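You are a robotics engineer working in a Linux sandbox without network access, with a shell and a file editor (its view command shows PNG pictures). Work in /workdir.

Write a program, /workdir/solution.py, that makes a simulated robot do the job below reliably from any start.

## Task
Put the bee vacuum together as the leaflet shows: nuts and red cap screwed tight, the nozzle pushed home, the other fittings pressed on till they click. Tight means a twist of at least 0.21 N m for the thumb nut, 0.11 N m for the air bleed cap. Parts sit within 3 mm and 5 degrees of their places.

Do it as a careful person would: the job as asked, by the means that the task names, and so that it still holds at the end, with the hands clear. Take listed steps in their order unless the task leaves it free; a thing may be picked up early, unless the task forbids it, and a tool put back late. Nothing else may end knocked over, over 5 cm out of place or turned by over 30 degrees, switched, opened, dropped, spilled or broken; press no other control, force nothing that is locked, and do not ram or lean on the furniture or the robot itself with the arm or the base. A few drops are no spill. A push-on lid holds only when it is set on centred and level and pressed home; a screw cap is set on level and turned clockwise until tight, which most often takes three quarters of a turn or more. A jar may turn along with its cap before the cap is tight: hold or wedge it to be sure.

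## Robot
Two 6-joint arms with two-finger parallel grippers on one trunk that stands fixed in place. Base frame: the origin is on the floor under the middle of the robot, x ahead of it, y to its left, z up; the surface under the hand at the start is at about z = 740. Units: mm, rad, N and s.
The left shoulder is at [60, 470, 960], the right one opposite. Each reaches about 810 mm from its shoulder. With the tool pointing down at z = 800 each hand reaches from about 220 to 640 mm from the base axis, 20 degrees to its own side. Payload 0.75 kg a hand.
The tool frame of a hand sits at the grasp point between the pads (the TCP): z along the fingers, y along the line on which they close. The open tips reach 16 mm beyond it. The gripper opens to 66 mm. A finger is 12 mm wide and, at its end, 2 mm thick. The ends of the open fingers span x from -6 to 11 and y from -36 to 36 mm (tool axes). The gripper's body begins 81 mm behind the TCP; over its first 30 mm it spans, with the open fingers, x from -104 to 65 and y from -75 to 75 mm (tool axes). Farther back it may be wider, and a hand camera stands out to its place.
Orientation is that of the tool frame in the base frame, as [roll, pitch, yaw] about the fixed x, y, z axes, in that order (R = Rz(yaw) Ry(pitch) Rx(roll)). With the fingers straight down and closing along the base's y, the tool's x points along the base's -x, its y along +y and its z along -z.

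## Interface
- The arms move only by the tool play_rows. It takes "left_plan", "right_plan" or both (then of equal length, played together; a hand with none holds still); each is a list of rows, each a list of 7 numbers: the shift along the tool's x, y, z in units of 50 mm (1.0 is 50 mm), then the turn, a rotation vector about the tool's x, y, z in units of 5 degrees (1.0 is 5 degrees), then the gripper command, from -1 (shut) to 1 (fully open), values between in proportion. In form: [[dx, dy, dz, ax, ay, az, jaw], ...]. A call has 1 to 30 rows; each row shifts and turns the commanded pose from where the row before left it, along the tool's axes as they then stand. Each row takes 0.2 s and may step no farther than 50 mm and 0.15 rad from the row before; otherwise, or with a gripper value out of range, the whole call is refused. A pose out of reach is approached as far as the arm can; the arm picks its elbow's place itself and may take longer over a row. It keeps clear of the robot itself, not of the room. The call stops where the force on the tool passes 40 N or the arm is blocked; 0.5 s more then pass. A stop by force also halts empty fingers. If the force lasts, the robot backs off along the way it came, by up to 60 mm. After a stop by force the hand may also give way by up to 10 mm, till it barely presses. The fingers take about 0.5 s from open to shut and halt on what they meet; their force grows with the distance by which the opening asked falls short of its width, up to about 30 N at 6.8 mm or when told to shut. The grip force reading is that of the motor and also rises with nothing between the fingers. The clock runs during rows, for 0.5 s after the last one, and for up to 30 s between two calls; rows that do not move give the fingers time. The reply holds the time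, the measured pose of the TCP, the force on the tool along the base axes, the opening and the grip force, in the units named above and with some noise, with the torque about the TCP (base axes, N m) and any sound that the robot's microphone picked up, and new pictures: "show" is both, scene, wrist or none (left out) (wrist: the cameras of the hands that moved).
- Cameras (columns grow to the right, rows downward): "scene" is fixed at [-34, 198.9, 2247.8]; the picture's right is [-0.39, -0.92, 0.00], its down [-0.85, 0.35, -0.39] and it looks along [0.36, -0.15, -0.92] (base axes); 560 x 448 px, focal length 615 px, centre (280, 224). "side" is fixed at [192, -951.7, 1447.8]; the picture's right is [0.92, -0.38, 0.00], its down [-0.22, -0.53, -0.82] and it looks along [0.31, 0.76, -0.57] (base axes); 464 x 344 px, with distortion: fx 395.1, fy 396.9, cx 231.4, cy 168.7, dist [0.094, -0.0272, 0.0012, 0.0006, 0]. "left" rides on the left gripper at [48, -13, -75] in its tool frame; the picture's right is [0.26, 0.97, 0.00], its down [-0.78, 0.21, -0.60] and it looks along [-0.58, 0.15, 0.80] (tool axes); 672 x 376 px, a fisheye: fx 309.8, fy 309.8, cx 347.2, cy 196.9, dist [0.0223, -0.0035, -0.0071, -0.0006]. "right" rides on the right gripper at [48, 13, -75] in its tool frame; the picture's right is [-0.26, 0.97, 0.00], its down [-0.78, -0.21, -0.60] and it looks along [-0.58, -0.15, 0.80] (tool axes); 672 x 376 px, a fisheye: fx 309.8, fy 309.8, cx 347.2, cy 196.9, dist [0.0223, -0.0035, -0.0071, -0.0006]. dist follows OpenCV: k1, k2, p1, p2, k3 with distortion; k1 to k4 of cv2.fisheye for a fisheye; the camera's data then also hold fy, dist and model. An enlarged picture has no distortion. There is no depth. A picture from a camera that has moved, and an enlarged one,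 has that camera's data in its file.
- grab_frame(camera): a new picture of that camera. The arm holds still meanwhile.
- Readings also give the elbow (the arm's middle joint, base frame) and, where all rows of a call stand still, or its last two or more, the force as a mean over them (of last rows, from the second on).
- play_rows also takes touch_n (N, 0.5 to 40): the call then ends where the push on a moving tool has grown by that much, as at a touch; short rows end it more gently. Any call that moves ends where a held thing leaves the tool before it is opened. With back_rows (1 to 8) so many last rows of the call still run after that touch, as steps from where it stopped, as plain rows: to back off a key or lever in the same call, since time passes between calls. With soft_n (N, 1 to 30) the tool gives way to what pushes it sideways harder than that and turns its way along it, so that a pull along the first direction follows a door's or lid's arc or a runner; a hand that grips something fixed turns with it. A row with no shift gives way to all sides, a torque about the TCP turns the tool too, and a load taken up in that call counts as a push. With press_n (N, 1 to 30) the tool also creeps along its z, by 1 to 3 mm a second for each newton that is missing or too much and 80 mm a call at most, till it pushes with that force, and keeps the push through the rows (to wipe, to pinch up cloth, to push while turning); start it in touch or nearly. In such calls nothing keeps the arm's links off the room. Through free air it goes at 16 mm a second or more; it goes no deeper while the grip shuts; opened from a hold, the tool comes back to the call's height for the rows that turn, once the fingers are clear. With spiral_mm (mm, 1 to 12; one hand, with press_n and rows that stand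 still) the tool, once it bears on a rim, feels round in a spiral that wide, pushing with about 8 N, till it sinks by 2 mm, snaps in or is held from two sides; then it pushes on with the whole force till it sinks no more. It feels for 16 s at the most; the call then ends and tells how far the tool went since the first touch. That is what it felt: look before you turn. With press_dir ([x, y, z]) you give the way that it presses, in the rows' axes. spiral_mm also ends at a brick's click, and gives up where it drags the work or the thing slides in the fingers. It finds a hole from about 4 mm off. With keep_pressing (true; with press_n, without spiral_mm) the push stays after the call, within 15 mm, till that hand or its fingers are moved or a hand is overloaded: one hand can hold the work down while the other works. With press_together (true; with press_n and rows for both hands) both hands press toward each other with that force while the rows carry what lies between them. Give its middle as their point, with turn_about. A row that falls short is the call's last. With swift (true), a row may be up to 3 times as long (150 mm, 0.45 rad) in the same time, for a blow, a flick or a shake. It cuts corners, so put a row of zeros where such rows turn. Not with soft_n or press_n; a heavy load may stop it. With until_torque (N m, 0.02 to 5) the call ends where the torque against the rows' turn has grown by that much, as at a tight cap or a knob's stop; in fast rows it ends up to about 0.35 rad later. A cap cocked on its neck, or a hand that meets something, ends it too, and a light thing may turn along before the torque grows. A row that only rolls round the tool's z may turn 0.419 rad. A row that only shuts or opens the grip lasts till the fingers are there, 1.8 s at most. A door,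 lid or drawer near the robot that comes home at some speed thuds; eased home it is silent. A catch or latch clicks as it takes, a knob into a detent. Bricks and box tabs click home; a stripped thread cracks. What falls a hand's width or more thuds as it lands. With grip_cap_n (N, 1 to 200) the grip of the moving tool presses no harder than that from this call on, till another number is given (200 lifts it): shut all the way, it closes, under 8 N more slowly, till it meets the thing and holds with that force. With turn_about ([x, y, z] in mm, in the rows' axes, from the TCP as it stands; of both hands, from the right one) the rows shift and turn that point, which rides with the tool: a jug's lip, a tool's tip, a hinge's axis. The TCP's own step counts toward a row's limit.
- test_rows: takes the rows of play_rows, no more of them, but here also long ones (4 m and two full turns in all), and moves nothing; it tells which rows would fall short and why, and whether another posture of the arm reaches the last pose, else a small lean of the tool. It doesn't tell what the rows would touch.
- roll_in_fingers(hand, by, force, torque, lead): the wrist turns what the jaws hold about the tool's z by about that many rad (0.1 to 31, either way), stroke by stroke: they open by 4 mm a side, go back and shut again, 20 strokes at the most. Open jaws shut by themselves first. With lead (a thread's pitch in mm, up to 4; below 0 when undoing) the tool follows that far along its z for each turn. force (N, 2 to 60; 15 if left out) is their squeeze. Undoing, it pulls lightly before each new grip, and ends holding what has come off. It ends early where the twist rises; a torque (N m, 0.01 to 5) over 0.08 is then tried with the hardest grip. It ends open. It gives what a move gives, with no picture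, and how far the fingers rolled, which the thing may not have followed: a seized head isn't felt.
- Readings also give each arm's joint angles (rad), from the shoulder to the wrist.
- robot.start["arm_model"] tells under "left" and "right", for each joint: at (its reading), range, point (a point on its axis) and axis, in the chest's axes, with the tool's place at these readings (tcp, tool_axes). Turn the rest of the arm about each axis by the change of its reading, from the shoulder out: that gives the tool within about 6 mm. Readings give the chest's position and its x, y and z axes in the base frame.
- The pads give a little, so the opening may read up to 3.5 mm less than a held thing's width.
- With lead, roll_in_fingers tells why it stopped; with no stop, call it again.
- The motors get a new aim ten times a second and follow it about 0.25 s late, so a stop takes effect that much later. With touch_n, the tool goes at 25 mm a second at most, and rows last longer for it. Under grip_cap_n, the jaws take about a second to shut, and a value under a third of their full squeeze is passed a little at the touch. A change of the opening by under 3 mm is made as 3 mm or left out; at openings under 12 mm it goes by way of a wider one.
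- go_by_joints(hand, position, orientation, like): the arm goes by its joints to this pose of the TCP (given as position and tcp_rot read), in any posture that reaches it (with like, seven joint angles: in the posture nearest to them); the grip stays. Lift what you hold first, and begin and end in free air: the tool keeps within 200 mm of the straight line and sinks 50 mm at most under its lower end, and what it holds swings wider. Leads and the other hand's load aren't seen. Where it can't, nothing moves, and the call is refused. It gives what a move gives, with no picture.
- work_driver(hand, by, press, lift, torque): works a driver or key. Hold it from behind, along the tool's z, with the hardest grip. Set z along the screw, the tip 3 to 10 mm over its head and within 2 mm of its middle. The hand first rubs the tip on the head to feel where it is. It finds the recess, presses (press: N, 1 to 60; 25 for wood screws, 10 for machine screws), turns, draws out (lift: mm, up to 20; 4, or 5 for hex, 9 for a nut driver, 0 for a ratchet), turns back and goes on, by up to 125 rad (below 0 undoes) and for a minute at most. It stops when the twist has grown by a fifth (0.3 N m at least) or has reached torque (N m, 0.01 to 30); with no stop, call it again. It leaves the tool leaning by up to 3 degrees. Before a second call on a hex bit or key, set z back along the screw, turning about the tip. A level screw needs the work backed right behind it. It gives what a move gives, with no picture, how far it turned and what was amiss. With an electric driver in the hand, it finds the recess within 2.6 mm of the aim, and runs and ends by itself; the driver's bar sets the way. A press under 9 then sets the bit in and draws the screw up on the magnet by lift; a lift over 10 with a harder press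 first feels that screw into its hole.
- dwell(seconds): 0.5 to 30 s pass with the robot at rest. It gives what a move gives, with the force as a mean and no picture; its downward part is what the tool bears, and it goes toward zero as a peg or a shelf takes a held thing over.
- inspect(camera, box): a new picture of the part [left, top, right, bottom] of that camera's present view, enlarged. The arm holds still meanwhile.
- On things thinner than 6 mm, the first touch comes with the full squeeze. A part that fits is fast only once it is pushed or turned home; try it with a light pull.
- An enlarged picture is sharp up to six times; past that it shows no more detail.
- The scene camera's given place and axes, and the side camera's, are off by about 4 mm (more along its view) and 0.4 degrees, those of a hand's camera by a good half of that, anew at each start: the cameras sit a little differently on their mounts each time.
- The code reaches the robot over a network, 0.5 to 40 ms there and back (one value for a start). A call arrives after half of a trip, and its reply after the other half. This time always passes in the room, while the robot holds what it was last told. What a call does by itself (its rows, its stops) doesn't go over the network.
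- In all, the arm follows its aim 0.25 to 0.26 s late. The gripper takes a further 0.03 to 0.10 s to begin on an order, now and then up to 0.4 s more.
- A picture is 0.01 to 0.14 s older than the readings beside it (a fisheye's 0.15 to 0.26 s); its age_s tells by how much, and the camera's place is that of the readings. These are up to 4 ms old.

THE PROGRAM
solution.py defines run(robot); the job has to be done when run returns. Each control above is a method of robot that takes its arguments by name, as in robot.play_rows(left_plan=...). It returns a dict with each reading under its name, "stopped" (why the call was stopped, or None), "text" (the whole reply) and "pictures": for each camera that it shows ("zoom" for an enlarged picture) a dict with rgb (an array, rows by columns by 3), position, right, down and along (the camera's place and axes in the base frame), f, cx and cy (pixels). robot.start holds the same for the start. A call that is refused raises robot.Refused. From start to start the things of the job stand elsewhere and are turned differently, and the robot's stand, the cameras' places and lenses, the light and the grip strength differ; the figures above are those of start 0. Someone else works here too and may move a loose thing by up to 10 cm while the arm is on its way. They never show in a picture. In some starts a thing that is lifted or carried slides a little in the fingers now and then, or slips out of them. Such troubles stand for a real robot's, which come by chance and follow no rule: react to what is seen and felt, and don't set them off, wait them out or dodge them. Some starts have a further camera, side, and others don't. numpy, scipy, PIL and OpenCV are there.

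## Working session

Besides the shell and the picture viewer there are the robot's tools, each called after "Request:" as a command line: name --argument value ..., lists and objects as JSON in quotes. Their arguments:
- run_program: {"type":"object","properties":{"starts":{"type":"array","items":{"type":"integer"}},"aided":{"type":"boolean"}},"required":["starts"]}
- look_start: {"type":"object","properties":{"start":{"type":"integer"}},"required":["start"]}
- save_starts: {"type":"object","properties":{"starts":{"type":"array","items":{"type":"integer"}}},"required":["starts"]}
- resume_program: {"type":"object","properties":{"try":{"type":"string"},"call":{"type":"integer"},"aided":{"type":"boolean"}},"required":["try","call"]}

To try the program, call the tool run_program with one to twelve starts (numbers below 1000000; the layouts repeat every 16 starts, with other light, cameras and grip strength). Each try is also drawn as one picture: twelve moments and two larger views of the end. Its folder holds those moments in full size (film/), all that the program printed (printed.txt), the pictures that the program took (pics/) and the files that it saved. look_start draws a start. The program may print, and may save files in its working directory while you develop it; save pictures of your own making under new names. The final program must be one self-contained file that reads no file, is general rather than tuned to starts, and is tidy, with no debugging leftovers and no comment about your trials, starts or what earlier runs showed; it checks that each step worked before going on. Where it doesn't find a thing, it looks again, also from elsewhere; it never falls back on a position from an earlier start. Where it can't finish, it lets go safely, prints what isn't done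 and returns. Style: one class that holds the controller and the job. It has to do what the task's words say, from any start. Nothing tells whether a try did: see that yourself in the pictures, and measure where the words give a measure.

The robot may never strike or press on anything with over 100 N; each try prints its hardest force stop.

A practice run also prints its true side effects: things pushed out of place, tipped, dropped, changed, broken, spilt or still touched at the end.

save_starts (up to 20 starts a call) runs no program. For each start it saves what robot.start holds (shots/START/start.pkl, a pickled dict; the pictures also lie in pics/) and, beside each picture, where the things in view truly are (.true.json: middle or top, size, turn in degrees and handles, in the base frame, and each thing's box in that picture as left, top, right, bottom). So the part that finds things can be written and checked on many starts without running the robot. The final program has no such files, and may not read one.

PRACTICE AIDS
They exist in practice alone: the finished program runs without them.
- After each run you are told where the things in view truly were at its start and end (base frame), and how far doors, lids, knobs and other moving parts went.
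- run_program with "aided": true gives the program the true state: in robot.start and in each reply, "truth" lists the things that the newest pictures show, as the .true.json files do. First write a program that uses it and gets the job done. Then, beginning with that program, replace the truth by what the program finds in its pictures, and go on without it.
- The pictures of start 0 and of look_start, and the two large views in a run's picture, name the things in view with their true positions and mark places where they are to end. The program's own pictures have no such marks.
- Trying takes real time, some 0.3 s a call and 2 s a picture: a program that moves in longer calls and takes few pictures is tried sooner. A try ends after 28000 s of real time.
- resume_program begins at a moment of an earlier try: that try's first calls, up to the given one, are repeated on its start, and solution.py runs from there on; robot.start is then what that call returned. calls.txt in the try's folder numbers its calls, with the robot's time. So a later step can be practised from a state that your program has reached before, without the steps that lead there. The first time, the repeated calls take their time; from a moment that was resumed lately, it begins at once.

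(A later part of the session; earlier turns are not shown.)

```bash
cd /workdir; cat src/f_control.py
```

```text
class BeeVacuumJob:
    """The controller of both arms and the steps of the leaflet."""

    def __init__(self, robot):
        self.robot = robot
        self.reading = robot.start
        self.things = []
        self.fixtures = []
        self.clicks = 0
        self.scene_shift = np.zeros(3)
        self.arms = {}
        for hand in HANDS:
            mount = inv(self.read(hand)) @ camera_pose(robot.start['pictures'][hand])
            self.arms[hand] = Record(offset=np.zeros(6), bias=np.zeros(6), lag=np.zeros(6), aim=self.read(hand),
                                     goal=joints(hand, self.read(hand)), opening=66.0, held=None, grasp=None,
                                     given_mount=mount, mount=mount)

    # ------------------------------------------------------------ moving

    def read(self, hand):
        rotation = Rotation.from_euler('xyz', self.reading[hand + '_tcp_rot']).as_matrix()
        return pose(rotation, self.reading[hand + '_position'])

    def angles(self, hand):
        return joints(hand, self.read(hand)) + self.arms[hand].offset

    def tool(self, hand):
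        return forward(hand, self.angles(hand))

    def force(self, hand):
        return np.array(self.reading.get(hand + '_mean force', self.reading[hand + '_ft_force']), float)

    def width(self, hand):
        return self.reading[hand + '_width']

    def forget_aim(self, hand):
        """After a stop or a built-in skill the robot aims at the pose that it has."""
        arm = self.arms[hand]
        arm.aim, arm.goal = self.read(hand), joints(hand, self.read(hand))
        arm.lag, arm.bias = np.array([0, 1.0, 1.0, 0, 0, 0]), np.zeros(6)

    def anchor(self, hand):
        """Makes the robot aim at the pose that the arm has, when it is not known what it aims at."""
        reading = self.reading
        aim = self.read(hand)
        self.reading = self.robot.go_by_joints(hand=hand, position=list(reading[hand + '_position']),
                                               orientation=list(reading[hand + '_tcp_rot']),
                                               like=list(reading[hand + '_joint angles']))
        self.forget_aim(hand)
        self.arms[hand].aim = aim

    def follow(self, hand, path, push=None):
        """Runs through true joint angles, a row each, aiming ahead by the joints' sag and play and by what a push takes."""
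        arm, aims = self.arms[hand], []
        for q in path:
            goal = np.clip(q - arm.offset, JOINT_LOW, JOINT_HIGH)
            middle, half = play(hand, goal)
            extra = np.zeros(6) if push is None else GIVE * (levers(hand, q) @ push)
            arm.lag = np.clip(arm.lag + (6 * (goal - arm.goal) + 2 * extra) / half, -1, 1)
            arm.goal = goal
            aims.append(np.clip(goal + middle + half * arm.lag + arm.bias + extra, JOINT_LOW, JOINT_HIGH))
        while aims:
            aims = in_rows(hand, joints(hand, arm.aim), aims)
            rows = []
            for q in aims[:30]:
                way, arm.aim = gap(arm.aim, forward(hand, q)), forward(hand, q)
                rows.append([*(way[:3] / 50), *(way[3:] / (5 * DEG)), arm.opening / 33 - 1])
            self.play_rows(hand, rows)
            if self.reading['stopped']:
                raise RuntimeError(f"the {hand} arm was stopped: {self.reading['stopped']}")
            short = re.search(r'out of reach.*?row (\d+)', self.reading['text'])
            aims = aims[int(short[1]) if short else 30:]
            if short:
                goal = arm.goal
                self.anchor(hand)
                arm.goal = goal

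    def play_rows(self, hand, rows, **options):
        arm = self.arms[hand]
        self.reading = self.robot.play_rows(**{hand + '_plan': np.array(rows, float).tolist()}, **options)
        self.clicks += len(re.findall('snap|click', self.reading['text']))
        if arm.held:
            arm.held.T = self.tool(hand) @ inv(arm.grasp)
        if self.reading['stopped']:
            self.forget_aim(hand)

    def goal(self, hand):
        return forward(hand, self.arms[hand].goal + self.arms[hand].offset)

    def straight(self, hand, A, B, pace):
        way = gap(A, B)
        return [joints(hand, between(A, B, share)) for share in eased(max(norm(way[:3]), 250 * norm(way[3:])), pace)]

    def glide(self, hand, T, pace=25):
        """Moves the tool along a straight line, by pace mm a row."""
        path = self.straight(hand, self.goal(hand), T, pace)
        self.follow(hand, path + path[-1:] * 3)

    def settle(self, hand, T, within=0.6, along=1.2, point=(3, 0, 10), axes=np.eye(3)):
        """Corrects the aim in free air until a point of the tool is where pose T has it; returns what is left.

        The limits hold across and along the last of the axes. The wrist joints stick and slip,
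        so the last millimetres are left to the waist, the elbow and the shoulder."""
        arm = self.arms[hand]
        for attempt in range(11):
            q, tool = self.angles(hand), self.tool(hand)
            miss, askew = (apply(T, point) - apply(tool, point)) @ axes, norm(gap(tool, T)[3:])
            slack = 1 + 0.08 * attempt
            if attempt == 10 or (norm(miss[:2]) < within * slack and abs(miss[2]) < along * slack and askew < 1.2 * DEG):
                break
            change = joints(hand, T) - q
            if norm(miss) < 4 and askew < 0.9 * DEG:
                used = [0, 1, 2] if abs(miss[2]) > 0.8 * along else [0, 2]
                weights = np.array([1, 1, 0.15])
                change = np.zeros(6)
                change[used] = np.linalg.lstsq((levers(hand, q)[used] @ axes * weights).T, miss * weights, rcond=None)[0]
                change[abs(change) < 0.04 * DEG] = 0
            self.follow(hand, [arm.goal + arm.offset + change])
        wanted = joints(hand, T) - arm.offset
        arm.bias, arm.goal = np.clip(arm.bias + arm.goal - wanted, -2.5 * DEG, 2.5 * DEG), wanted
        return norm(miss[:2])

    def press(self, hand, T, force, direction=(0, 0, -1), entry=100.0, keep=False):
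        """Goes along a line towards pose T and on until it pushes with this force, or a click is heard.

        It stays gentle until it is nearer to T than entry. Returns how far it is short of T."""
        direction, push, aside = np.array(direction, float), 0.0, np.zeros(3)
        rest, clicks = -self.force(hand) @ direction, self.clicks
        depth = (apply(self.tool(hand), PINCH[:3, 3]) - apply(T, PINCH[:3, 3])) @ direction
        for _ in range(40):
            lead = 2.0 if push else max(2.0, -0.3 * depth)
            self.follow(hand, [joints(hand, pose(None, aside + direction * (depth + lead)) @ T)] * 2, direction * push)
            miss = apply(T, PINCH[:3, 3]) - apply(self.tool(hand), PINCH[:3, 3])
            before, depth = depth, -miss @ direction
            felt = -self.force(hand) @ direction - rest
            self.trace(hand, T, depth, push, felt)
            limit = force if -depth < entry - 2.5 else min(force, GENTLE)
            if depth > 7 or self.clicks > clicks or (depth - before < 0.7 and (felt > limit or push > 1.5 * limit)):
                break
            if depth - before < 0.7:
                push += np.clip(0.8 * (limit - felt), 2, 8)
            elif not push:
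                aside += 0.6 * (miss + depth * direction)
        if not keep:
            self.follow(hand, [joints(hand, pose(None, aside + direction * depth) @ T)] * 2)
        return -depth

    def haul(self, hand, path):
        """Drags a load along a path, pulling harder where the arm stays behind, and slackens at the end."""
        ahead = np.zeros(6)
        pieces = [path[first:first + 6] for first in range(0, len(path), 6)] + [path[-1:]] * 4
        for piece in pieces:
            self.follow(hand, [q + ahead for q in piece + piece[-1:]])
            behind = piece[-1] - self.angles(hand)
            ahead = np.clip(ahead + 0.8 * behind * (1, 0.5, 1, 0.5, 0.5, 1), -7 * DEG, 7 * DEG)
            way = gap(self.tool(hand), forward(hand, path[-1]))
            if norm(way[:3]) < 4 and norm(way[3:]) < 2 * DEG:
                break
        self.follow(hand, [self.angles(hand)] * 3)

    def roll(self, hand, angle, pace=0.4, **options):
        """Turns the wrist's last joint alone, by pace rad a row. Tells whether it was stopped."""
        arm, count = self.arms[hand], int(abs(angle) / pace) + 1
        rows = [[0.0] * 5 + [turn / (5 * DEG), arm.opening / 33 - 1] for turn in [angle / count] * count + [0.0] * 2]
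        arm.aim, arm.goal = arm.aim @ at(yaw=angle), arm.goal + (0, 0, 0, 0, 0, angle)
        self.play_rows(hand, rows, **options)
        return bool(self.reading['stopped'])

    def trace(self, *details):
        pass

    def grip(self, hand, opening, **options):
        """Opens or shuts the fingers; the arm keeps its aim."""
        self.arms[hand].opening = opening
        self.play_rows(hand, [[0.0] * 6 + [opening / 33 - 1]] * 3, **options)

    def obstacles(self, *without):
        held = [arm.held for arm in self.arms.values()]
        return self.fixtures + [(SHAPES[thing.kind], thing.T) for thing in self.things
                                if not any(thing is other for other in (*held, *without))]

    def path_room(self, hand, path):
        arm, obstacles = self.arms[hand], self.obstacles()
        points = np.r_[HAND_BODY, [p for back in (0, 25, 50) for p in finger_corners(arm.opening, back)]]
        if arm.held:
            points = np.r_[points, apply(inv(arm.grasp), SHAPES[arm.held.kind].points[::3])]
        swept = np.vstack([apply(forward(hand, np.clip(q, JOINT_LOW, JOINT_HIGH)), points) for q in path])
        return min(clearance(swept, obstacles).min(), swept[:, 2].min() - TABLE + 5)

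    def travel(self, hand, T):
        """Goes up as far as is needed, across by the joints, and down to T."""
        start, routes = self.goal(hand), []
        for height in np.arange(min(max(start[2, 3], T[2, 3]), 1150), 1160, 20):
            up, down_ = climb(hand, start, height), climb(hand, T, height)[::-1]
            a, b = up[-1], down_[0]
            length = max(1.2 * norm(forward(hand, b)[:3, 3] - forward(hand, a)[:3, 3]), 300 * abs(b - a).max())
            across = [a + share * (b - a) for share in np.linspace(0, 1, 3 + int(length / 20))]
            route = up + [a + share * (b - a) for share in eased(length, 42)] + down_
            routes.append((min(self.path_room(hand, up[3:] + across + down_[:-3]), 22), -height, route))
            if routes[-1][0] == 22:
                break
        path = max(routes, key=lambda route: route[:2])[2]
        self.follow(hand, path + path[-1:] * 3)

    def park(self, hand):
        """Takes the arm out of the other one's way and out of the scene camera's view of the table."""
        T = pose(down(1.2 * SIDE[hand]), (170, 740 * SIDE[hand], 1080))
        if norm(self.tool(hand)[:3, 3] - T[:3, 3]) > 40:
            self.travel(hand, T)

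    def take_turn(self, hand):
        """Moves the other arm aside unless it is there already."""
        other = OTHER[hand]
        if self.tool(other)[1, 3] * SIDE[other] < 400:
            self.travel(other, pose(down(), (330, 480 * SIDE[other], 1020)))

    # ------------------------------------------------------------ looking

    def hand_picture(self, hand, box):
        picture = self.robot.inspect(camera=hand, box=[int(v) for v in box])['pictures']['zoom']
        arm = self.arms[hand]
        read = joints(hand, camera_pose(picture) @ inv(arm.given_mount))
        view = make_view(picture, forward(hand, read + arm.offset) @ arm.mount)
        view.read, view.tool = read, forward(hand, read + arm.offset)
        view.fingers = (finger_model(self.width(hand)), view.tool)
        return view

    def look(self, hand, points, margin=10):
        """An enlarged picture from the hand of the region that holds these points."""
        lens = self.robot.start['pictures'][hand]
        local = apply(inv(self.tool(hand) @ self.arms[hand].mount), points)
        aside = np.hypot(local[:, 0], local[:, 1]) + 1e-9
        uv = lens['f'] * np.minimum(np.arctan2(aside, local[:, 2]), 0.85)[:, None] * local[:, :2] / aside[:, None]
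        uv += (lens['cx'], lens['cy'])
        pad = lens['f'] * margin / np.linalg.norm(local, axis=1).mean()
        middle, half = (uv.max(0) + uv.min(0)) / 2, np.maximum((uv.max(0) - uv.min(0)) / 2 + pad, 50)
        size = np.array(lens['rgb'].shape[1::-1])
        low, high = np.clip(middle - half, (110, 0), size - (170, 60)), np.clip(middle + half, (170, 60), size - (90, 0))
        return self.hand_picture(hand, [*low, *high])

    def blockers(self, view, thing):
        """What may stand between the hand's camera and a thing."""
        return [(SHAPES[other.kind], other.T) for other in self.things
                if other is not thing and norm(other.T[:3, 3] - thing.T[:3, 3]) < 260] + [view.fingers]

    def find_in(self, view, thing, within, yaw=0.0, doubt=(20, 20, 3, 0.01, 0.01, 0.2), heights=(-4, 0, 4)):
        """Finds a thing within so many mm of where it is thought to be."""
        shape, blockers, T = SHAPES[thing.kind], self.blockers(view, thing), thing.T
        scale = norm(view.camera[:3, 3] - apply(T, (shape.low + shape.high) / 2)) / view.f
        pitch, turn = max(4 * scale, within / 14), 1.5 / norm(shape.high[:2])
        for reach, pitch, lifts, yaws in ((within, pitch, heights, span(yaw, pitch * turn)),
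                                          (pitch + 1, pitch / 2.5, span(3, 1.5), span(min(yaw, pitch * turn), pitch * turn / 2))):
            moves = shifts(span(reach, pitch), span(reach, pitch), lifts, yaws)
            T, _ = search(view, shape, T, pose(None, T[:3, 3]) @ moves @ pose(T[:3, :3]), blockers, pitch / scale)
        return best_fit(view, shape, T, doubt, blockers)

    def points_of(self, thing):
        return apply(thing.T, SHAPES[thing.kind].points)

    def look_at(self, hand, thing, within=12, yaw=None, lean=0.008):
        """Looks at a thing that stands still and notes its pose, and as thing.seen how it appeared. Tells whether it was seen."""
        lying = lean_of(thing.T) > 0.2
        yaw = (0.0 if PARTS[thing.kind].round and not lying else within / 100) if yaw is None else yaw
        lean = 0.1 if thing.kind == 'elbow' and not thing.built else lean
        doubt = (within / 2, within / 2, min(3, within / 2), lean, lean, max(yaw / 2, 0.01))
        thing.seen = thing.T
        view = self.look(hand, self.points_of(thing), within + 4)
        found = self.find_in(view, thing, within, yaw, doubt)
        if found.share < SURE_SHARE:
            wider = self.find_in(view, thing, within + 22, yaw and yaw + 0.25, np.add(doubt, (8, 8, 1, 0, 0, yaw and 0.1)))
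            found = wider if wider.share > found.share + 0.05 else found
        if found.share < GOOD_SHARE or found.count < 25:
            return False
        self.move_thing(thing, found.T if lean > 0.05 else pose(self.turned_to(thing.T, found.T)[:3, :3], found.T[:3, 3]))
        thing.seen = found.T
        return True

    def turned_to(self, T, like):
        """Pose T, turned about the vertical so that it comes nearest to the pose like."""
        return pose(rot(z=yaw_of(pose(like[:3, :3] @ T[:3, :3].T))) @ T[:3, :3], T[:3, 3])

    def move_thing(self, thing, T):
        """Notes a new pose; what is built into the can goes along with it."""
        thing.T = T
        if thing.built and thing.kind in ('can', 'plate'):
            for other in self.things:
                if other.built:
                    other.T = T @ inv(thing.seat) @ other.seat

    def build_in(self, thing, seat):
        thing.built, thing.seat, thing.T = True, seat, self.thing('can').T @ seat

    # ------------------------------------------------------------ calibration

    def find_mount(self, hand):
        """Learns from the open fingertips where the hand's camera truly sits."""
        arm = self.arms[hand]
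        view = self.hand_picture(hand, [187, 36, 507, 356])
        shape, moves = view.fingers[0], span(9, 1)
        T, _ = search(view, shape, view.tool, view.tool @ shifts(moves, moves, moves))
        found = fit(view, shape, T, (5, 5, 5, 0.004, 0.004, 0.004), prior=view.tool)
        if found.share < GOOD_SHARE:
            return False
        arm.mount = inv(found.T) @ view.camera
        return True

    def viewpoint(self, hand, thing, turn, tilt, distance):
        """A pose from which the hand sees the whole thing, as near to the wished one as the arm can take."""
        target = apply(thing.T, (0, 0, SHAPES[thing.kind].high[2] * 0.7))
        azimuth = np.arctan2(*(target - shoulder(hand))[1::-1])
        for attempt in range(8):
            R = down(azimuth + turn * 0.85 ** attempt, tilt + 0.1 * attempt)
            T = pose(R, target - R @ (48 - 0.35 * distance, 0, 0.94 * distance - 75))
            if T[2, 3] > TABLE + 90 and hand_room(hand, T, 66, self.obstacles()) > 35:
                return T
            distance += 12
        return None

    def calibrate(self):
        """Finds each joint's reading error from pictures of the large parts, taken in various postures."""
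        marks = [self.thing(kind) for kind in ('can', 'plate', 'ring')]
        first, sightings = [mark.T for mark in marks], []
        for hand in HANDS:
            self.take_turn(hand)
            near = min(marks[1:], key=lambda mark: norm(mark.T[:3, 3] - shoulder(hand)))
            mounted, seen = False, 0
            for mark, turn, tilt in ((near, 0, 0), (near, 1.2, 0.15), (near, -1.2, 0.15), (marks[0], 0, 0.3),
                                     (marks[0], 0.7, 0.5), (marks[0], -0.7, 0.5), (near, 0.3, 0.6)):
                T = self.viewpoint(hand, mark, turn, tilt, 250)
                if T is None:
                    continue
                self.travel(hand, T)
                mounted = mounted or self.find_mount(hand)
                within = (60, 35, 25)[min(seen, 2)]
                view = self.look(hand, self.points_of(mark), within)
                found = self.find_in(view, mark, within, 0 if mark.kind == 'ring' else 0.1,
                                     (30, 30, 30, 0.15, 0.15, 0.15), span(within / 2, 12))
                found = fit(view, SHAPES[mark.kind], found.T, (30, 30, 30, 0.15, 0.15, 0.15), [view.fingers])
                if mounted and found.share > GOOD_SHARE:
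                    seen += 1
                    sightings.append(Record(hand=hand, read=view.read, seen=inv(view.camera) @ found.T,
                                            mark=[m.kind for m in marks].index(mark.kind), information=found.information))
                    self.solve_offsets(marks, first, sightings)
            if seen < 3:
                raise RuntimeError(f"the {hand} hand's camera could not be calibrated")
        self.scene_shift = np.mean([mark.T[:3, 3] - T[:3, 3] for mark, T in zip(marks, first)], axis=0)
        for thing in self.things:
            if not any(thing is mark for mark in marks):
                thing.T = pose(None, self.scene_shift) @ thing.T
        self.fixtures = [(shape, pose(None, self.scene_shift) @ T) for shape, T in self.fixtures]

    def solve_offsets(self, marks, first, sightings):
        usual = np.tile([2, 0.4, 0.6, 4, 1.5, 3], 2) * DEG
        floor = np.diag(np.array([0.4, 0.4, 0.6, 0.003, 0.003, 0.003]) ** 2)
        weights = [np.linalg.cholesky(np.linalg.inv(np.linalg.inv(s.information + 1e-3 * np.eye(6)) + floor)).T
                   for s in sightings]

        def misfit(x):
            result = [x[:12] / usual, x[12:] / np.tile([10, 10, 0.05], len(marks))]
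            for s, weight in zip(sightings, weights):
                offset = x[:12].reshape(2, 6)[HANDS.index(s.hand)]
                dx, dy, yaw = x[12:].reshape(-1, 3)[s.mark]
                seen = forward(s.hand, s.read + offset) @ self.arms[s.hand].mount @ s.seen
                place = at(dx, dy) @ first[s.mark] @ at(yaw=yaw)
                result.append(weight @ gap(seen, self.turned_to(place, seen) if marks[s.mark].kind == 'ring' else place))
            return np.concatenate(result)

        x = least_squares(misfit, np.zeros(12 + 3 * len(marks)), x_scale='jac').x
        solution = least_squares(misfit, x, loss='cauchy', f_scale=2.5, x_scale='jac')
        for hand, offset in zip(HANDS, solution.x[:12].reshape(2, 6)):
            self.arms[hand].offset = offset
        for mark, T, (dx, dy, yaw) in zip(marks, first, solution.x[12:].reshape(-1, 3)):
            mark.T = at(dx, dy) @ T @ at(yaw=yaw)
        return solution.fun

    def thing(self, kind):
        return next(thing for thing in self.things if thing.kind == kind)
```

```bash
cd /workdir; cat src/g_handling.py src/h_screwing.py; cat dev.py; cat solution.py; cat dry.py off.py
```

```text
    # ------------------------------------------------------------ planning grasps

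    def merit(self, hand, T, opening, obstacles, lift, way=(0, 0, 1)):
        """How well the hand works at pose T and up to lift from it along a way; under 0 it can't."""
        poses, room = (T, pose(None, lift * np.array(way)) @ T, T @ at(z=-45)), 25.0
        for P in poses:
            room = min(room, hand_room(hand, P, opening, obstacles))
            if room < 4:
                return room
        return 4 + (room - 3) * np.exp(-0.5 * max(strain(hand, P) for P in poses))

    def plan(self, thing, place, tilts, hands=HANDS, lift=20):
        """The hand, grasp and poses by which the thing best gets to a place, or None. Without tilts any grasp will do."""
        kind, obstacles, plans = thing.kind, self.obstacles(thing), []
        for hand in hands:
            loose = [(grasp, 0) for grasp in TUBE_GRASPS] if kind == 'elbow' else grasps(hand, kind, ANY_TILT)
            for grasp, tilt in grasps(hand, kind, tilts) if tilts else loose:
                take, start = max(((self.merit(hand, T @ grasp, opening_for(kind, grasp), obstacles, 25), T)
                                   for T in alike(kind, thing.T)), key=lambda option: option[0])
                if take < LEAST_MERIT:
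                    continue
                put, end = max(((self.merit(hand, T @ grasp, width_for(kind, grasp) + 3, obstacles, lift, T[:3, 2]), T)
                                for T in alike(kind, place)), key=lambda option: option[0])
                if put >= LEAST_MERIT:
                    plans.append(Record(hand=hand, grasp=grasp, start=start, end=end, tilt=tilt,
                                        merit=np.log((take - 4) * (put - 4)) - 0.03 * tilt))
        return max(plans, key=lambda plan: plan.merit, default=None)

    # ------------------------------------------------------------ taking and placing

    def approach(self, hand, thing, grasp, opening):
        """Brings the open fingers round a thing, looking twice on the way."""
        clear = free_of(SHAPES[thing.kind], grasp, opening)
        self.take_turn(hand)
        self.arms[hand].opening = opening
        self.travel(hand, thing.T @ grasp @ at(z=-clear - 45))
        if not self.look_at(hand, thing, 25):
            raise RuntimeError(f'the {thing.kind} is not where it was seen')
        if self.merit(hand, thing.T @ grasp, opening, self.obstacles(thing), 20) < 1:
            raise RuntimeError(f'the {thing.kind} cannot be taken as planned')
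        self.glide(hand, thing.T @ grasp @ at(z=-clear))
        if not self.look_at(hand, thing, 6):
            raise RuntimeError(f'the {thing.kind} is not where it was seen')
        self.settle(hand, thing.T @ grasp @ at(z=-clear), 1.5, 2.5)
        self.glide(hand, thing.T @ grasp, 12)
        if self.settle(hand, thing.T @ grasp, 0.9, 0.9) > 3:
            raise RuntimeError(f'the fingers do not get round the {thing.kind}')

    def take(self, hand, thing, grasp):
        arm, width = self.arms[hand], width_for(thing.kind, grasp)
        self.approach(hand, thing, grasp, opening_for(thing.kind, grasp))
        self.grip(hand, 0)
        if not width - 6 < self.width(hand) < width + 3:
            raise RuntimeError(f'the fingers shut to {self.width(hand)} mm on the {thing.kind}')
        arm.held, arm.grasp = thing, inv(thing.T) @ self.tool(hand)
        arm.grasp = pose(None, (grasp[:3, 3] - arm.grasp[:3, 3]) @ grasp[:3, 1] * grasp[:3, 1]) @ arm.grasp
        self.glide(hand, raised(self.goal(hand), 25), 10)
        self.check_hold(hand)

    def check_hold(self, hand, view=None):
        """Sees how the held thing sits in the fingers."""
        arm = self.arms[hand]
        thing, shape = arm.held, SHAPES[arm.held.kind]
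        thing.T = self.tool(hand) @ inv(arm.grasp)
        view = view or self.look(hand, self.points_of(thing), 6)
        T = view.tool @ inv(arm.grasp)
        doubt = (2, 2, 2, 0.05, 0.05, 0.05)
        found = best_fit(view, shape, T, doubt, [view.fingers])
        if found.share < 0.85:
            pinch = view.tool @ PINCH
            slides = [pinch @ step((x, 0, z, 0, swing, 0)) @ inv(pinch) @ T for x in span(6, 1) for z in span(6, 1)
                      for swing in span(14, 2) * DEG]
            slid = best_fit(view, shape, search(view, shape, T, np.array(slides), [view.fingers])[0], doubt, [view.fingers])
            found = slid if slid.share > found.share + 0.05 else found
        if found.share < GOOD_SHARE:
            raise RuntimeError(f'the {thing.kind} is not seen in the fingers')
        arm.grasp, thing.T = inv(found.T) @ view.tool, found.T

    def let_go(self, hand, rise=40):
        """Opens the fingers as far as there is room for, and draws them back."""
        arm = self.arms[hand]
        thing, T, width = arm.held, self.tool(hand), self.width(hand)
        obstacles = self.obstacles()
        arm.held = None
        self.grip(hand, next((min(66, width + more) for more in (18, 14, 10, 7)
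                              if hand_room(hand, T, width + more, obstacles) > 6), min(66, width + 5)))
        self.glide(hand, self.goal(hand) @ at(z=-rise), 14)

    def line_up(self, hand, base, seat, before):
        """Holds the part so far before its seat, by what the hand's camera sees of it and of the base.

        Returns the part's pose at the seat."""
        arm = self.arms[hand]
        seen = PARTS[arm.held.kind].wide or base.kind == 'board'  # these were sighted beforehand
        for _ in range(3):
            self.check_hold(hand)
            seen |= self.look_at(hand, base, 5)
            if not seen:
                raise RuntimeError(f'the {base.kind} is not where it was seen')
            place = base.seen @ inv(base.seat) @ seat
            T = place @ at(z=before) @ arm.grasp
            far = norm(self.tool(hand)[:3, 3] - T[:3, 3])
            if far > 2:
                self.glide(hand, T, 8)
            if far < 12:
                break
        self.settle(hand, T, 0.5, 1.5, inv(arm.grasp)[:3, 3], place[:3, :3])
        return place

    def insert(self, hand, base, seat, entry, force):
        """Brings the held part into a seat, feeling round where it lands on the rim. Returns how far it stays short."""
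        arm = self.arms[hand]
        self.travel(hand, base.T @ inv(base.seat) @ seat @ at(z=entry + 22) @ arm.grasp)
        for aside in FEELING_ROUND:
            place = self.line_up(hand, base, seat @ at(*aside), entry + 3)
            short = self.press(hand, place @ arm.grasp, force, -place[:3, 2], entry)
            if short < entry - 2.5:
                return short
            self.glide(hand, place @ at(z=entry + 8) @ arm.grasp, 8)
        raise RuntimeError(f'the {arm.held.kind} does not enter its seat')

    def measure(self, hand, thing):
        """Sees a part that has been put on, together with the can. Returns its pose on the can, or None."""
        self.look_at_can(hand)
        found = self.find_in(self.look(hand, self.points_of(thing), 8), thing, 5, 0 if PARTS[thing.kind].round else 0.1,
                             (5, 5, 5, 0.1, 0.1, 0.1))
        if found.share < GOOD_SHARE:
            return None
        thing.T = found.T
        return inv(self.can_as_seen()) @ found.T

    def sight(self, hand, base, T):
        """Looks at a base with the empty hand from where it will bring a part that hides it."""
        self.take_turn(hand)
        self.arms[hand].opening = 66
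        self.travel(hand, T)
        if not self.look_at(hand, base, 20):
            raise RuntimeError(f'the {base.kind} is not where it was seen')

    def deck(self):
        """The part by which the can is seen and moved."""
        plate = self.thing('plate')
        return plate if plate.built else self.thing('can')

    def look_at_can(self, hand, within=5, lean=0.008):
        return self.look_at(hand, self.deck(), within, lean=lean)

    def can_as_seen(self):
        return self.deck().seen @ inv(self.deck().T) @ self.thing('can').T

    # ------------------------------------------------------------ shifting parts on the table

    def footprints(self, *without):
        """Middle and radius of all that stands on the table."""
        discs = [disc_of(SHAPES[thing.kind], thing.T) for thing in self.things
                 if not any(thing is other for other in without) and (not thing.built or thing.kind == 'can')]
        return np.array(discs + [disc_of(shape, T) for shape, T in self.fixtures])

    def table_room(self, points, *without):
        """How far each of these points of the table is from the nearest thing."""
        discs = self.footprints(*without)
        return (np.linalg.norm(points[:, None] - discs[:, :2], axis=2) - discs[:, 2]).min(1)

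    def table_points(self, margin):
        """A grid of points that lie at least so far inside the part of the table that is known to be there."""
        grid = np.array([(x, y) for x in range(200, 700, 20) for y in range(-700, 700, 20)], float)
        return grid[[cv2.pointPolygonTest(self.table, tuple(p), True) > margin for p in grid]]

    def set_down(self, hand, end):
        """Stands the held thing at this pose on the table, or the elbow on the peg."""
        arm = self.arms[hand]
        thing = arm.held
        if thing.kind == 'elbow':
            board = self.thing('board')
            self.insert(hand, board, inv(board.T) @ end, 16, 3)
        else:
            self.travel(hand, raised(end @ arm.grasp, 15))
            self.check_hold(hand)
            self.press(hand, end @ arm.grasp, 2)
        self.let_go(hand, 50)
        thing.T = upright(thing.T, end[2, 3]) @ (LEAN_ON_PEG if thing.kind == 'elbow' else ORIGIN)

    def free_spots(self, thing, taker):
        """Poses at which the thing can stand while a hand takes it anew, the likeliest first."""
        if thing.kind == 'elbow':
            return [self.thing('board').T @ PEG @ at(yaw=turn * DEG) for turn in range(0, 360, 20)]
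        radius = disc_of(SHAPES[thing.kind], thing.T)[2]
        spots = self.table_points(radius)
        room = self.table_room(spots, thing) - radius
        spots, room = spots[room > 12], room[room > 12]
        away = {hand: np.linalg.norm(spots - shoulder(hand)[:2], axis=1) for hand in HANDS}
        giver = min(HANDS, key=lambda hand: norm(thing.T[:3, 3] - shoulder(hand)))
        cost = (np.maximum(away[taker] - 520, 0) + 0.6 * np.maximum(away[giver] - 560, 0) - np.minimum(room, 70)
                + 0.05 * np.linalg.norm(spots - thing.T[:2, 3], axis=1))
        return [at(x, y, TABLE) for x, y in spots[np.argsort(cost)[:12:3]]]

    def staging(self, thing, place):
        """A plan that brings the thing to a spot from which it can be put in its place."""
        spec, options = PARTS[thing.kind], []
        for taker in HANDS:
            for spot in self.free_spots(thing, taker):
                thing.T, was = spot @ (LEAN_ON_PEG if thing.kind == 'elbow' else ORIGIN), thing.T
                second = self.plan(thing, place, spec.tilts, [taker], spec.entry + 22)
                thing.T = was
                first = second and self.plan(thing, spot, None, lift=38 if thing.kind == 'elbow' else 20)
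                if first:
                    options.append((first.merit + second.merit, first))
        return max(options, key=lambda option: option[0], default=(0, None))[1]

    def fetch(self, thing, seat):
        """Takes a thing so that it can be put in its seat, if need be by way of another spot.

        Returns the hand and the seat, turned as suits that hand."""
        spec, can = PARTS[thing.kind], self.thing('can')
        for _ in range(3):
            direct = self.plan(thing, can.T @ seat, spec.tilts, HANDS, spec.entry + 22)
            plan = direct or self.staging(thing, can.T @ seat)
            if not plan:
                break
            turned_seat = inv(can.T) @ plan.end
            if direct and spec.wide:
                self.sight(plan.hand, self.deck(), raised(plan.end @ plan.grasp, 70))
            if not direct and thing.kind == 'elbow':
                board = self.thing('board')
                self.sight(plan.hand, board, board.T @ pose(down(), (20, 0, 120)))
                plan.end = upright(at(*apply(board.T, PEG[:3, 3]), yaw_of(plan.end)))
            thing.T = plan.start
            self.take(plan.hand, thing, plan.grasp)
            if direct:
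                return plan.hand, turned_seat
            self.set_down(plan.hand, plan.end)
        raise RuntimeError(f'no hand can bring the {thing.kind} to its place')

    # ------------------------------------------------------------ moving the can

    def can_path(self, target):
        start = self.thing('can').T
        shift, turn = (target[:3, 3] - start[:3, 3]) * (1, 1, 0), wrap(yaw_of(target) - yaw_of(start))
        count = 2 + int(max(norm(shift), 100 * abs(turn)) / 15)
        return [pose(None, s * shift) @ start @ at(yaw=s * turn) for s in np.linspace(0, 1, count)]

    def move_can(self, target):
        """Slides the can over the table, in as many pulls as it takes."""
        can = self.thing('can')
        for _ in range(6):
            way = gap(can.T, target)
            if norm(way[:2]) < 10 and abs(way[5]) < 8 * DEG:
                return
            path, options = self.can_path(target), []
            obstacles = self.obstacles(*[thing for thing in self.things if thing.built])
            for hand in HANDS:
                for grasp in LUG_GRASPS:
                    merits, last = [], joints(hand, can.T @ grasp)
                    for T in path:
                        merit, q = self.merit(hand, T @ grasp, 46, obstacles, 40), joints(hand, T @ grasp)
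                        if merit < 6 or abs(q - last).max() > 1:
                            break
                        merits.append(merit)
                        last = q
                    if len(merits) > 1:
                        options.append((len(merits) + min(merits) / 30 - grasp[2, 2], len(merits), hand, grasp))
            if not options:
                break
            _, count, hand, grasp = max(options, key=lambda option: option[0])
            self.approach(hand, can, grasp, 46)
            self.grip(hand, 0)
            grasp, poses = inv(can.T) @ raised(self.goal(hand), 3), self.can_path(path[count - 1])
            self.haul(hand, [joints(hand, between(A, B, s) @ grasp) for A, B in zip(poses, poses[1:]) for s in (0.5, 1)])
            self.move_thing(can, upright(self.tool(hand) @ inv(grasp), can.T[2, 3]))
            self.let_go(hand, 90)
            if not self.look_at(hand, can, 30, 0.4):
                raise RuntimeError('the can is not where it was put')
        raise RuntimeError('the can could not be brought to its place')

    # ------------------------------------------------------------ threads

    def twist(self, hand):
        """The torque with which the hand turns clockwise, seen from above."""
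        return self.reading[hand + '_wrist_torque'][2]

    def wound_back(self, hand, T):
        """Tool pose T, rolled to where a stroke begins."""
        return T @ at(yaw=-STROKE / 2 - joints(hand, T)[5])

    def start_thread(self, hand, seat):
        """Sets the held part on its thread and turns it till it withstands a light pull. Tells whether it met a stop."""
        arm, can = self.arms[hand], self.thing('can')
        thing = arm.held
        entry = PARTS[thing.kind].entry
        for _ in range(5):
            seat = inv(can.T) @ self.wound_back(hand, can.T @ seat @ arm.grasp) @ inv(arm.grasp)
            seat = upright(at(*seat[:3, 3]) @ pose(seat[:3, :3]))
            self.travel(hand, raised(can.T @ seat @ arm.grasp, entry + 20))
            self.press(hand, self.line_up(hand, self.deck(), seat, entry + 3) @ arm.grasp, 3, keep=True)
            stopped = self.roll(hand, STROKE, 0.2, until_torque=PARTS[thing.kind].tight)
            low = self.tool(hand)
            self.glide(hand, raised(low, 7), 3)
            self.check_hold(hand)
            self.look_at_can(hand, 8, 0.05)
            place = inv(self.can_as_seen() @ seat) @ thing.T
            self.trace(place)
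            if place[2, 3] < entry + 2:
                self.glide(hand, low, 3)
                arm.held = None
                self.build_in(thing, seat)
                self.grip(hand, PARTS[thing.kind].width + 16)
                return stopped
            self.glide(hand, raised(low, 25), 10)
            self.roll(hand, -STROKE)
        raise RuntimeError(f'the {thing.kind} does not take on its thread')

    def stroke(self, hand, thing):
        """Takes a new grip on a part that is on its thread and turns it on. Tells whether it met a stop."""
        spec = PARTS[thing.kind]
        self.roll(hand, -STROKE / 2 - self.angles(hand)[5])
        if not self.look_at(hand, thing, 6):
            raise RuntimeError(f'the {thing.kind} is not on its thread')
        T = self.wound_back(hand, pose(down(), apply(thing.T, (0, 0, spec.pinch))) @ at(z=-10))
        self.follow(hand, [joints(hand, T)] * 2)
        self.settle(hand, T, 0.9, 1.5, (0, 0, 10))
        self.grip(hand, 0)
        if abs(self.width(hand) - spec.width + 1.5) > 3:
            raise RuntimeError(f'the fingers shut to {self.width(hand)} mm on the {thing.kind}')
        return self.roll(hand, STROKE, 0.25, until_torque=spec.tight)

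    def tighten(self, hand, thing):
        """Turns a part on until the wrist feels well over the twist that counts as tight."""
        spec = PARTS[thing.kind]
        for _ in range(12):
            if self.stroke(hand, thing):
                while self.twist(hand) < 1.5 * spec.tight + WRIST_FRICTION and self.angles(hand)[5] < 2.85:
                    self.roll(hand, 0.1, 0.05)
                    self.trace(hand)
            twist = self.twist(hand)
            self.roll(hand, -min(max(twist, 0), 0.5))
            self.grip(hand, spec.width + 16)
            if twist >= 1.5 * spec.tight + WRIST_FRICTION:
                return
        raise RuntimeError(f'the {thing.kind} does not get tight')
"""development wrapper: logging, overlays, checkpoints"""
import glob,pickle,time,os,sys,traceback,json
SRC=''.join(open(f).read() for f in sorted(glob.glob('/workdir/src/*.py')))
exec(compile(SRC,'/workdir/job.py','exec'))
np.set_printoptions(precision=2,suppress=True,linewidth=200)
NAMES={'vacuum can':'can','mesh catch cage':'cage','seal ring':'ring','vacuum top plate':'plate','fan filter':'filter','suction nozzle':'nozzle','catch cage top':'cage top','thumb nut':'nut','air bleed cap':'cap','fan motor':'motor','exhaust muffler':'muffler','battery pack':'battery','inlet elbow':'elbow'}
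CENTRE={'can':(0,13.5,68),'plate':(0,13.5,13.2),'cage':(0,0,50),'cage top':(0,0,11),'ring':(0,0,4),'nut':(0,0,8),'cap':(0,0,8),'filter':(0,0,9),'motor':(0,0,37.5),'battery':(0,0,25),'muffler':(0,0,13),'nozzle':(0,0,45),'elbow':(0,-28.5,34.5)}
def true_pose(t):
    k=NAMES[t['name']];R=rot(z=t['yaw']*DEG)
    if k=='elbow': R=R@(rot(x=t['tilt']*DEG) if t['tilt']<50 else rot(y=t['tilt']*DEG))
    if k=='nozzle': R=rot(y=-np.pi/2)
    return pose(R,t['centre'])@pose(None,-np.array(CENTRE[k]))
class Proxy:
    def __init__(s,robot): s.r=robot;s.n=0;s.start=robot.start;s.Refused=robot.Refused;s.truth={};s.note(robot.start)
    def note(s,r):
        if r.get('truth'):
            seen={}
            for t in r['truth']:
                if t['name'] in NAMES: seen.setdefault(NAMES[t['name']],[]).append(t)
            s.truth.update(seen);s.fresh=seen
    def __getattr__(s,name):
        f=getattr(s.r,name)
        def g(**k):
            r=f(**k);s.n+=1;s.note(r)
            extra=[l for l in r['text'].split('\n') if not l.startswith(('clock','left_','right_','chest','left joints','right joints','truth','picture','saved')) and l.strip()] if name not in('inspect','grab_frame') else []
            if extra: print(f'  [{s.n} {name}]',' | '.join(extra)[:400])
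            return r
        return g
_best_fit=best_fit;FITS=[]
def best_fit(view,shape,T,doubt,blockers=()):
    r=_best_fit(view,shape,T,doubt,blockers);name=next((n for n,s in SHAPES.items() if s is shape),'other')
    if not hasattr(view,'id'): view.id=len(FITS);FITS.append(0);view.fits={}
    view.fits[name]=(shape,r,blockers);im=view.rgb.copy()
    for i,(n,(sh,rr,bl)) in enumerate(view.fits.items()):
        P,u,nn=visible_edges(view,sh,rr.T,bl)
        if len(u):
            ro=sh.rough*view.f/norm(apply(rr.T,P.mean(0))-view.camera[:3,3]);d,w=nearest_edges(view,u,nn,3+1.5*ro)
            for p,dd,ww in zip(u,d,w): cv2.circle(im,(int(p[0]*16),int(p[1]*16)),22,(0,255,0) if abs(dd)<1.3+1.3*ro and ww>0 else (255,0,255),-1,cv2.LINE_AA,4)
        cv2.putText(im,'%s %.2f %d'%(n,rr.share,rr.count),(4,40+18*i),0,.6,(255,255,0),2)
    os.makedirs('ov',exist_ok=True);cv2.imwrite('ov/%03d.jpg'%view.id,im[...,::-1]);r.id=view.id
    if VERBOSE: print('    fit ov%03d %s %.2f n%d'%(view.id,name,r.share,r.count),r.T[:3,3].round(1),'lean %.1f'%(lean_of(r.T)/DEG))
    return r
VERBOSE=0
class Dev(BeeVacuumJob):
    base=0
    def truth_survey(s):
        rng=np.random.default_rng(0);sh=np.r_[rng.normal(0,6,2),0]
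        s.robot.grab_frame(camera='scene')
        for k,ts in s.robot.truth.items():
            for t in ts:
                T=pose(None,sh+np.r_[rng.normal(0,2,2),0])@true_pose(t)
                if k not in('elbow','nozzle'): T=upright(T,TABLE)
                s.things.append(Record(kind=k,T=T,built=k=='can',seat=ORIGIN))
        s.mark_table()
    def mark_table(s):
        s.table=cv2.convexHull(np.vstack([s.points_of(t)[:,:2] for t in s.things]).astype(np.float32))
    def add_board(s):
        s.things.append(Record(kind='board',T=upright(s.thing('nozzle').T@inv(CRADLE),TABLE),built=False,seat=ORIGIN))
    def held_truth(s,h,tag=''):
        th=s.arms[h].held;s.robot.grab_frame(camera=h);t=s.robot.truth[th.kind][0];T=s.tool(h)@inv(s.arms[h].grasp)
        print('   held',tag,'true',t['centre'],t['yaw'],t['tilt'],'mine',apply(T,CENTRE[th.kind]).round(1),'%.1f %.1f'%(yaw_of(T)/DEG,lean_of(T)/DEG))
    def compare(s,*kinds,fresh=False):
        if fresh: s.robot.grab_frame(camera='scene')
        for th in s.things:
            if (kinds and th.kind not in kinds) or th.kind not in s.robot.truth: continue
            c=apply(th.T,CENTRE[th.kind]);t=min(s.robot.truth[th.kind],key=lambda t:norm(c-t['centre']))
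            print('   truth',th.kind,t['centre'],'yaw',t['yaw'],'tilt',t['tilt'],'mine-true',c-t['centre'],'' if PARTS[th.kind].round else 'dyaw %.1f'%(wrap(yaw_of(th.T)-t['yaw']*DEG)/DEG))
    def trace(s,*a):
        if isinstance(a[0],str) and len(a)==1: print('     q5 %.2f twist'%s.angles(a[0])[5],s.twist(a[0]));return
        if len(a)==1: print('   trace',a[0][:3,3],'lean %.1f'%(lean_of(a[0])/DEG));return
        h,T,depth,push,felt=a
        if VERBOSE: print('     press d %.1f push %.0f felt %.1f side'%(depth,push,felt),(s.tool(h)[:2,3]-T[:2,3]).round(1),s.force(h)[:2].round(0))
    def settle(s,h,T,*a,**k):
        n=s.robot.n;s.settling=T;r=super().settle(h,T,*a,**k);s.settling=None
        if VERBOSE: print('    settle',s.robot.n-n,'left %.2f'%r)
        return r
    def plan(s,*a,**k):
        t=time.time();p=super().plan(*a,**k)
        VERBOSE>2 and print('  plan',a[0].kind,p and (p.hand,p.tilt,round(p.merit,1),p.end[:2,3]),'%.1fs'%(time.time()-t));return p
    def take(s,h,th,g):
        print(' take',th.kind,h,'at',th.T[:2,3],'tilt %.0f'%(np.arccos(-(th.T@g)[2,2])/DEG),'clock',s.reading['clock']);super().take(h,th,g)
        print('   width',s.width(h),'grasp off',gap(g,s.arms[h].grasp)*[1,1,1,1/DEG,1/DEG,1/DEG])
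    def measure(s,h,th):
        r=super().measure(h,th);print('   measured',th.kind,None if r is None else (r[:3,3].round(2),'lean %.1f'%(lean_of(r)/DEG)));return r
    def rel(s,*kinds):
        s.robot.grab_frame(camera='scene');C=true_pose(s.robot.truth['can'][0])
        for k in kinds:
            for t in s.robot.truth[k]:
                r=inv(C)@true_pose({**t,'tilt':t['tilt'] if k=='elbow' else 0})
                if norm(r[:2,3])<200: print('   TRUE on can',k,r[:3,3].round(1),'tilt',t['tilt'],'yaw %.0f'%(yaw_of(r)/DEG))
    settling=None
    def follow(s,h,path,*a,**k):
        if s.settling is None or VERBOSE<2: return super().follow(h,path,*a,**k)
        q0=s.angles(h);g0=s.arms[h].goal.copy();l0=s.arms[h].lag.copy();want=joints(h,s.settling)-q0;super().follow(h,path,*a,**k)
        print('      want',want/DEG,'cmd',(s.arms[h].goal-g0)/DEG,'got',(s.angles(h)-q0)/DEG,'miss',(s.settling[:3,3]-s.tool(h)[:3,3]).round(1),'lag',l0[:3].round(1))
    def haul(s,h,path):
        super().haul(h,path);print('   haul',h,'left',gap(s.tool(h),forward(h,path[-1]))*[1,1,1,1/DEG,1/DEG,1/DEG],'clock',s.reading['clock'])
    def observe(s,h,P,pitch=10,turns=range(-90,91,15),dists=(220,260,300,340)):
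        o=OTHER[h];pts=np.r_[HAND_BODY,[p for b in(0,25,50) for p in finger_corners(66,b)]];O=apply(s.tool(o),pts);best=[]
        for dist in dists:
            for turn in turns:
                az=np.arctan2(*(P-shoulder(h))[1::-1])+turn*DEG;R=down(az,(90-36-pitch)*DEG);cam=s.arms[h].mount
                d=R@cam[:3,2];T=pose(R,P-dist*d-R@cam[:3,3]);gapo=np.linalg.norm(apply(T,pts)[:,None]-O,axis=2).min()
                if hand_room(h,T,66,s.obstacles())>15 and gapo>70: best.append((dist+abs(turn)/3,dist,turn,gapo,T))
        _,dist,turn,g,T=min(best,key=lambda b:b[0]);print('observe',dist,turn,g);s.arms[h].opening=66
        s.travel(h,T@at(z=-60));s.glide(h,T)
    def shot(s,h,P,tag,r=25):
        v=s.look(h,P+r*np.r_[np.eye(3),-np.eye(3)],0);os.makedirs('ov',exist_ok=True);cv2.imwrite(f'ov/o_{tag}.jpg',v.rgb[...,::-1]);return v
    def snap(s,tag,P=None,r=130,cams=('side','scene')):
        P=s.thing('can').T[:3,3]+[0,0,130] if P is None else P
        for cam in cams:
            c=s.robot.start['pictures'].get(cam)
            if c is None: continue
            d=P-c['position'];z=d@c['along'];u=c['cx']+c['f']*(d@c['right'])/z;v=c['cy']+c['f']*(d@c['down'])/z;k=c['f']*r/z;H,W=c['rgb'].shape[:2]
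            p=s.robot.inspect(camera=cam,box=[int(max(0,u-k)),int(max(0,v-k)),int(min(W,u+k)),int(min(H,v+k))])['pictures']['zoom'];os.makedirs('ov',exist_ok=True);cv2.imwrite(f'ov/s_{tag}_{cam}.jpg',p['rgb'][...,::-1])
    def save(s,tag):
        n=s.base+s.robot.n;print(f'== checkpoint {tag}: call {n}, clock {s.reading["clock"]}')
        d={k:v for k,v in s.__dict__.items() if k not in('robot','reading')};d['reading']={k:v for k,v in s.reading.items() if k not in('pictures','truth')}
        pickle.dump((d,n,{k:v for k,v in s.robot.start.items() if k in('pictures','arm_model')},s.robot.truth),open(f'ck_{tag}.pkl','wb'))
    @classmethod
    def load(cls,robot,path):
        d,n,start,truth=pickle.load(open(path,'rb'));s=cls.__new__(cls);s.__dict__.update(d);s.base=n;s.robot=robot
        s.__dict__.setdefault('clicks',0);can=s.thing('can')
        for t in s.things:
            if not hasattr(t,'seat'):
                t.seat=PARTS[t.kind].seat
                if t.kind=='nut': t.seat=min(LUGS,key=lambda l:norm((can.T@l)[:2,3]-t.T[:2,3]))@t.seat
        robot.start={**robot.start,**start};robot.truth={**truth,**robot.truth};return s
exec(open('/workdir/dev.py').read())
def run(robot):
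    global VERBOSE
    s=Dev.load(Proxy(robot),'/workdir/runs/048_start4/ck_nozzle_over.pkl');VERBOSE=2
    can=s.thing('can');el=s.thing('elbow');nz=s.thing('nozzle');h='right';a=s.arms[h]
    place=el.seen@NOZZLE_SEAT;A=el.seen[:3,:3]
    s.glide(h,place@at(z=32)@a.grasp,8)
    P=pose(None,A@(7,0,0))@place
    s.glide(h,P@at(z=24)@a.grasp,5);s.settle(h,P@at(z=24)@a.grasp,.5,1.5,inv(a.grasp)[:3,3],place[:3,:3])
    f0=s.force(h);print(f0)
    for k,(z,push) in enumerate([(22,0),(20,0),(18,0)]+[(18,p) for p in range(1,17)]):
        s.follow(h,[joints(h,P@at(z=z)@a.grasp)]*3,push*A[:,1])
        print(z,push,'pos',A.T@(nz.T[:3,3]-P[:3,3]),'force',A.T@(s.force(h)-f0),(s.angles(h)-joints(h,P@at(z=z)@a.grasp))/DEG)
        if 'pop' in s.reading['text']: break
    s.compare('can','elbow',fresh=True)
"""runs solution.py until its first robot call (catches planning/syntax errors cheaply)"""
import runpy,os
class Stop(BaseException): pass
class R:
    class Refused(Exception): pass
    start={}
    def __getattr__(s,n):
        def f(**k): raise Stop(n)
        return f
os.makedirs('/tmp/dry',exist_ok=True);os.chdir('/tmp/dry')
try: runpy.run_path('/workdir/solution.py')['run'](R())
except Stop as e: print('ok, first call',e)
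exec(open('/workdir/dev.py').read())
class FakeRobot:
    class Refused(Exception): pass
    start={}
def load(p): return Dev.load(Proxy(FakeRobot()),p)
def pic(path):
    j=json.load(open(path.replace('.png','.json')));j['rgb']=cv2.imread(path)[...,::-1].copy()
    return j
def hview(s,hand,path,width):
    p=pic(path);arm=s.arms[hand]
    read=joints(hand,camera_pose(p)@inv(arm.given_mount));v=make_view(p,forward(hand,read+arm.offset)@arm.mount)
    v.read,v.tool=read,forward(hand,read+arm.offset);v.fingers=(finger_model(width),v.tool);return v
```

```bash
cd /workdir; ls; ls v | head -50; ls runs | tail -20; cat runs/048_start4/printed.txt | tail -50
```

```text
__pycache__
an7.py
an8.py
an_err.py
an_err2.py
an_err3.py
an_hyst.py
bundle.py
dev.py
devlib.py
dry.py
err0.pkl
err12.pkl
err20.pkl
err7.pkl
fitlib.py
laymap.py
m_board.py
m_finger.py
m_parts.py
m_plate.py
mont.py
mounts.pkl
off.py
ov
pics
plate.pkl
runs
shots
showlog.py
solution.py
src
start0
t1.py
t2.py
v
a.png
b.png
lay.png
m.png
ov
030_start4
031_start4
032_start4
033_start4
034_start4
035_start4
036_start4
037_start4
038_start4
039_start4
040_start4
041_start4
042_start4
043_start4
044_start4
045_start4
046_start4
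047_start4
048_start4
049_start4
 take nozzle right at [ 500.  -531.5] tilt 0 clock 1562.5
   width 32.9 grasp off [-0.49  0.02 -0.37 -0.05 -0.48  0.42]
   held lifted true [449.0, -534.0, 788.0] -90.0 90 mine [ 454.1 -531.2  786.6] -0.1 89.6
    fit ov003 nozzle 1.00 n50 [437.9 -16.2 920.6] lean 90.3
    fit ov004 elbow 1.00 n109 [401.4  73.7 867.7] lean 0.3
    fit ov005 nozzle 1.00 n50 [429.8  -1.3 919.9] lean 90.7
    fit ov006 elbow 1.00 n86 [401.3  73.6 867.8] lean 0.3
    settle 10 left 2.02
   held over true [442.0, -48.0, 921.0] 20.0 89 mine [445.4 -43.6 919.5] 125.5 89.8
   TRUE on can elbow [  0.9   1.1 128.5] tilt 0 yaw -1
== checkpoint nozzle_over: call 1051, clock 1602.2
     press d -22.7 push 0 felt 3.5 side [  8.  -21.2] [-3. -4.]
     press d -19.6 push 0 felt 4.0 side [  7.8 -18. ] [-2. -5.]
     press d -17.6 push 0 felt 3.8 side [  7.  -16.2] [-2. -5.]
     press d -15.6 push 0 felt 3.8 side [  6.6 -14.2] [-2. -5.]
     press d -15.3 push 0 felt 3.5 side [  6.4 -13.9] [-1. -4.]
  [41 play_rows] heard: pop
     press d -14.4 push 5 felt -1.3 side [  6.3 -13. ] [3. 3.]
     press d -5.6 push 5 felt -1.9 side [-0.9 -6.4] [1. 3.]
     press d 0.6 push 5 felt 3.7 side [-2.  -0.2] [-3. -5.]
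     press d 0.7 push 5 felt 6.5 side [1.4 1.2] [-3. -8.]
     press d 0.8 push 8 felt 4.6 side [1.8 1.5] [-0. -5.]
     press d 1.0 push 12 felt 7.9 side [2.4 1.9] [-2. -9.]
     press d 1.6 push 14 felt 8.2 side [2.8 2.7] [-1. -9.]
     press d 2.1 push 16 felt 5.6 side [3.6 3.5] [ 0. -6.]
short -2.1282751635353385
   held pressed true [435.0, -16.0, 929.0] 20.0 90 mine [438.2 -12.1 927.2] 126.3 90.9
   truth can [395.0, 82.0, 808.0] yaw 21.0 tilt 0 mine-true [ 3.14  2.94 -1.35] dyaw -0.3
   truth elbow [411.0, 46.0, 907.0] yaw 22.0 tilt 4 mine-true [ 0.33  0.88 -4.72] dyaw -1.5
    fit ov007 plate 0.84 n59 [401.2  73.9 862.3] lean 0.2
    fit ov008 nozzle 1.00 n33 [425.3  23.2 922.3] lean 97.8
   measured nozzle (array([  4.49, -55.88, 183.12]), 'lean 97.7')
[[-0.27 -0.96  0.06  4.56]
 [ 0.95 -0.28 -0.13 -0.88]
 [ 0.15  0.02  0.99 55.88]
 [ 0.    0.    0.    1.  ]]
== checkpoint nozzle: call 1075, clock 1619.6
```

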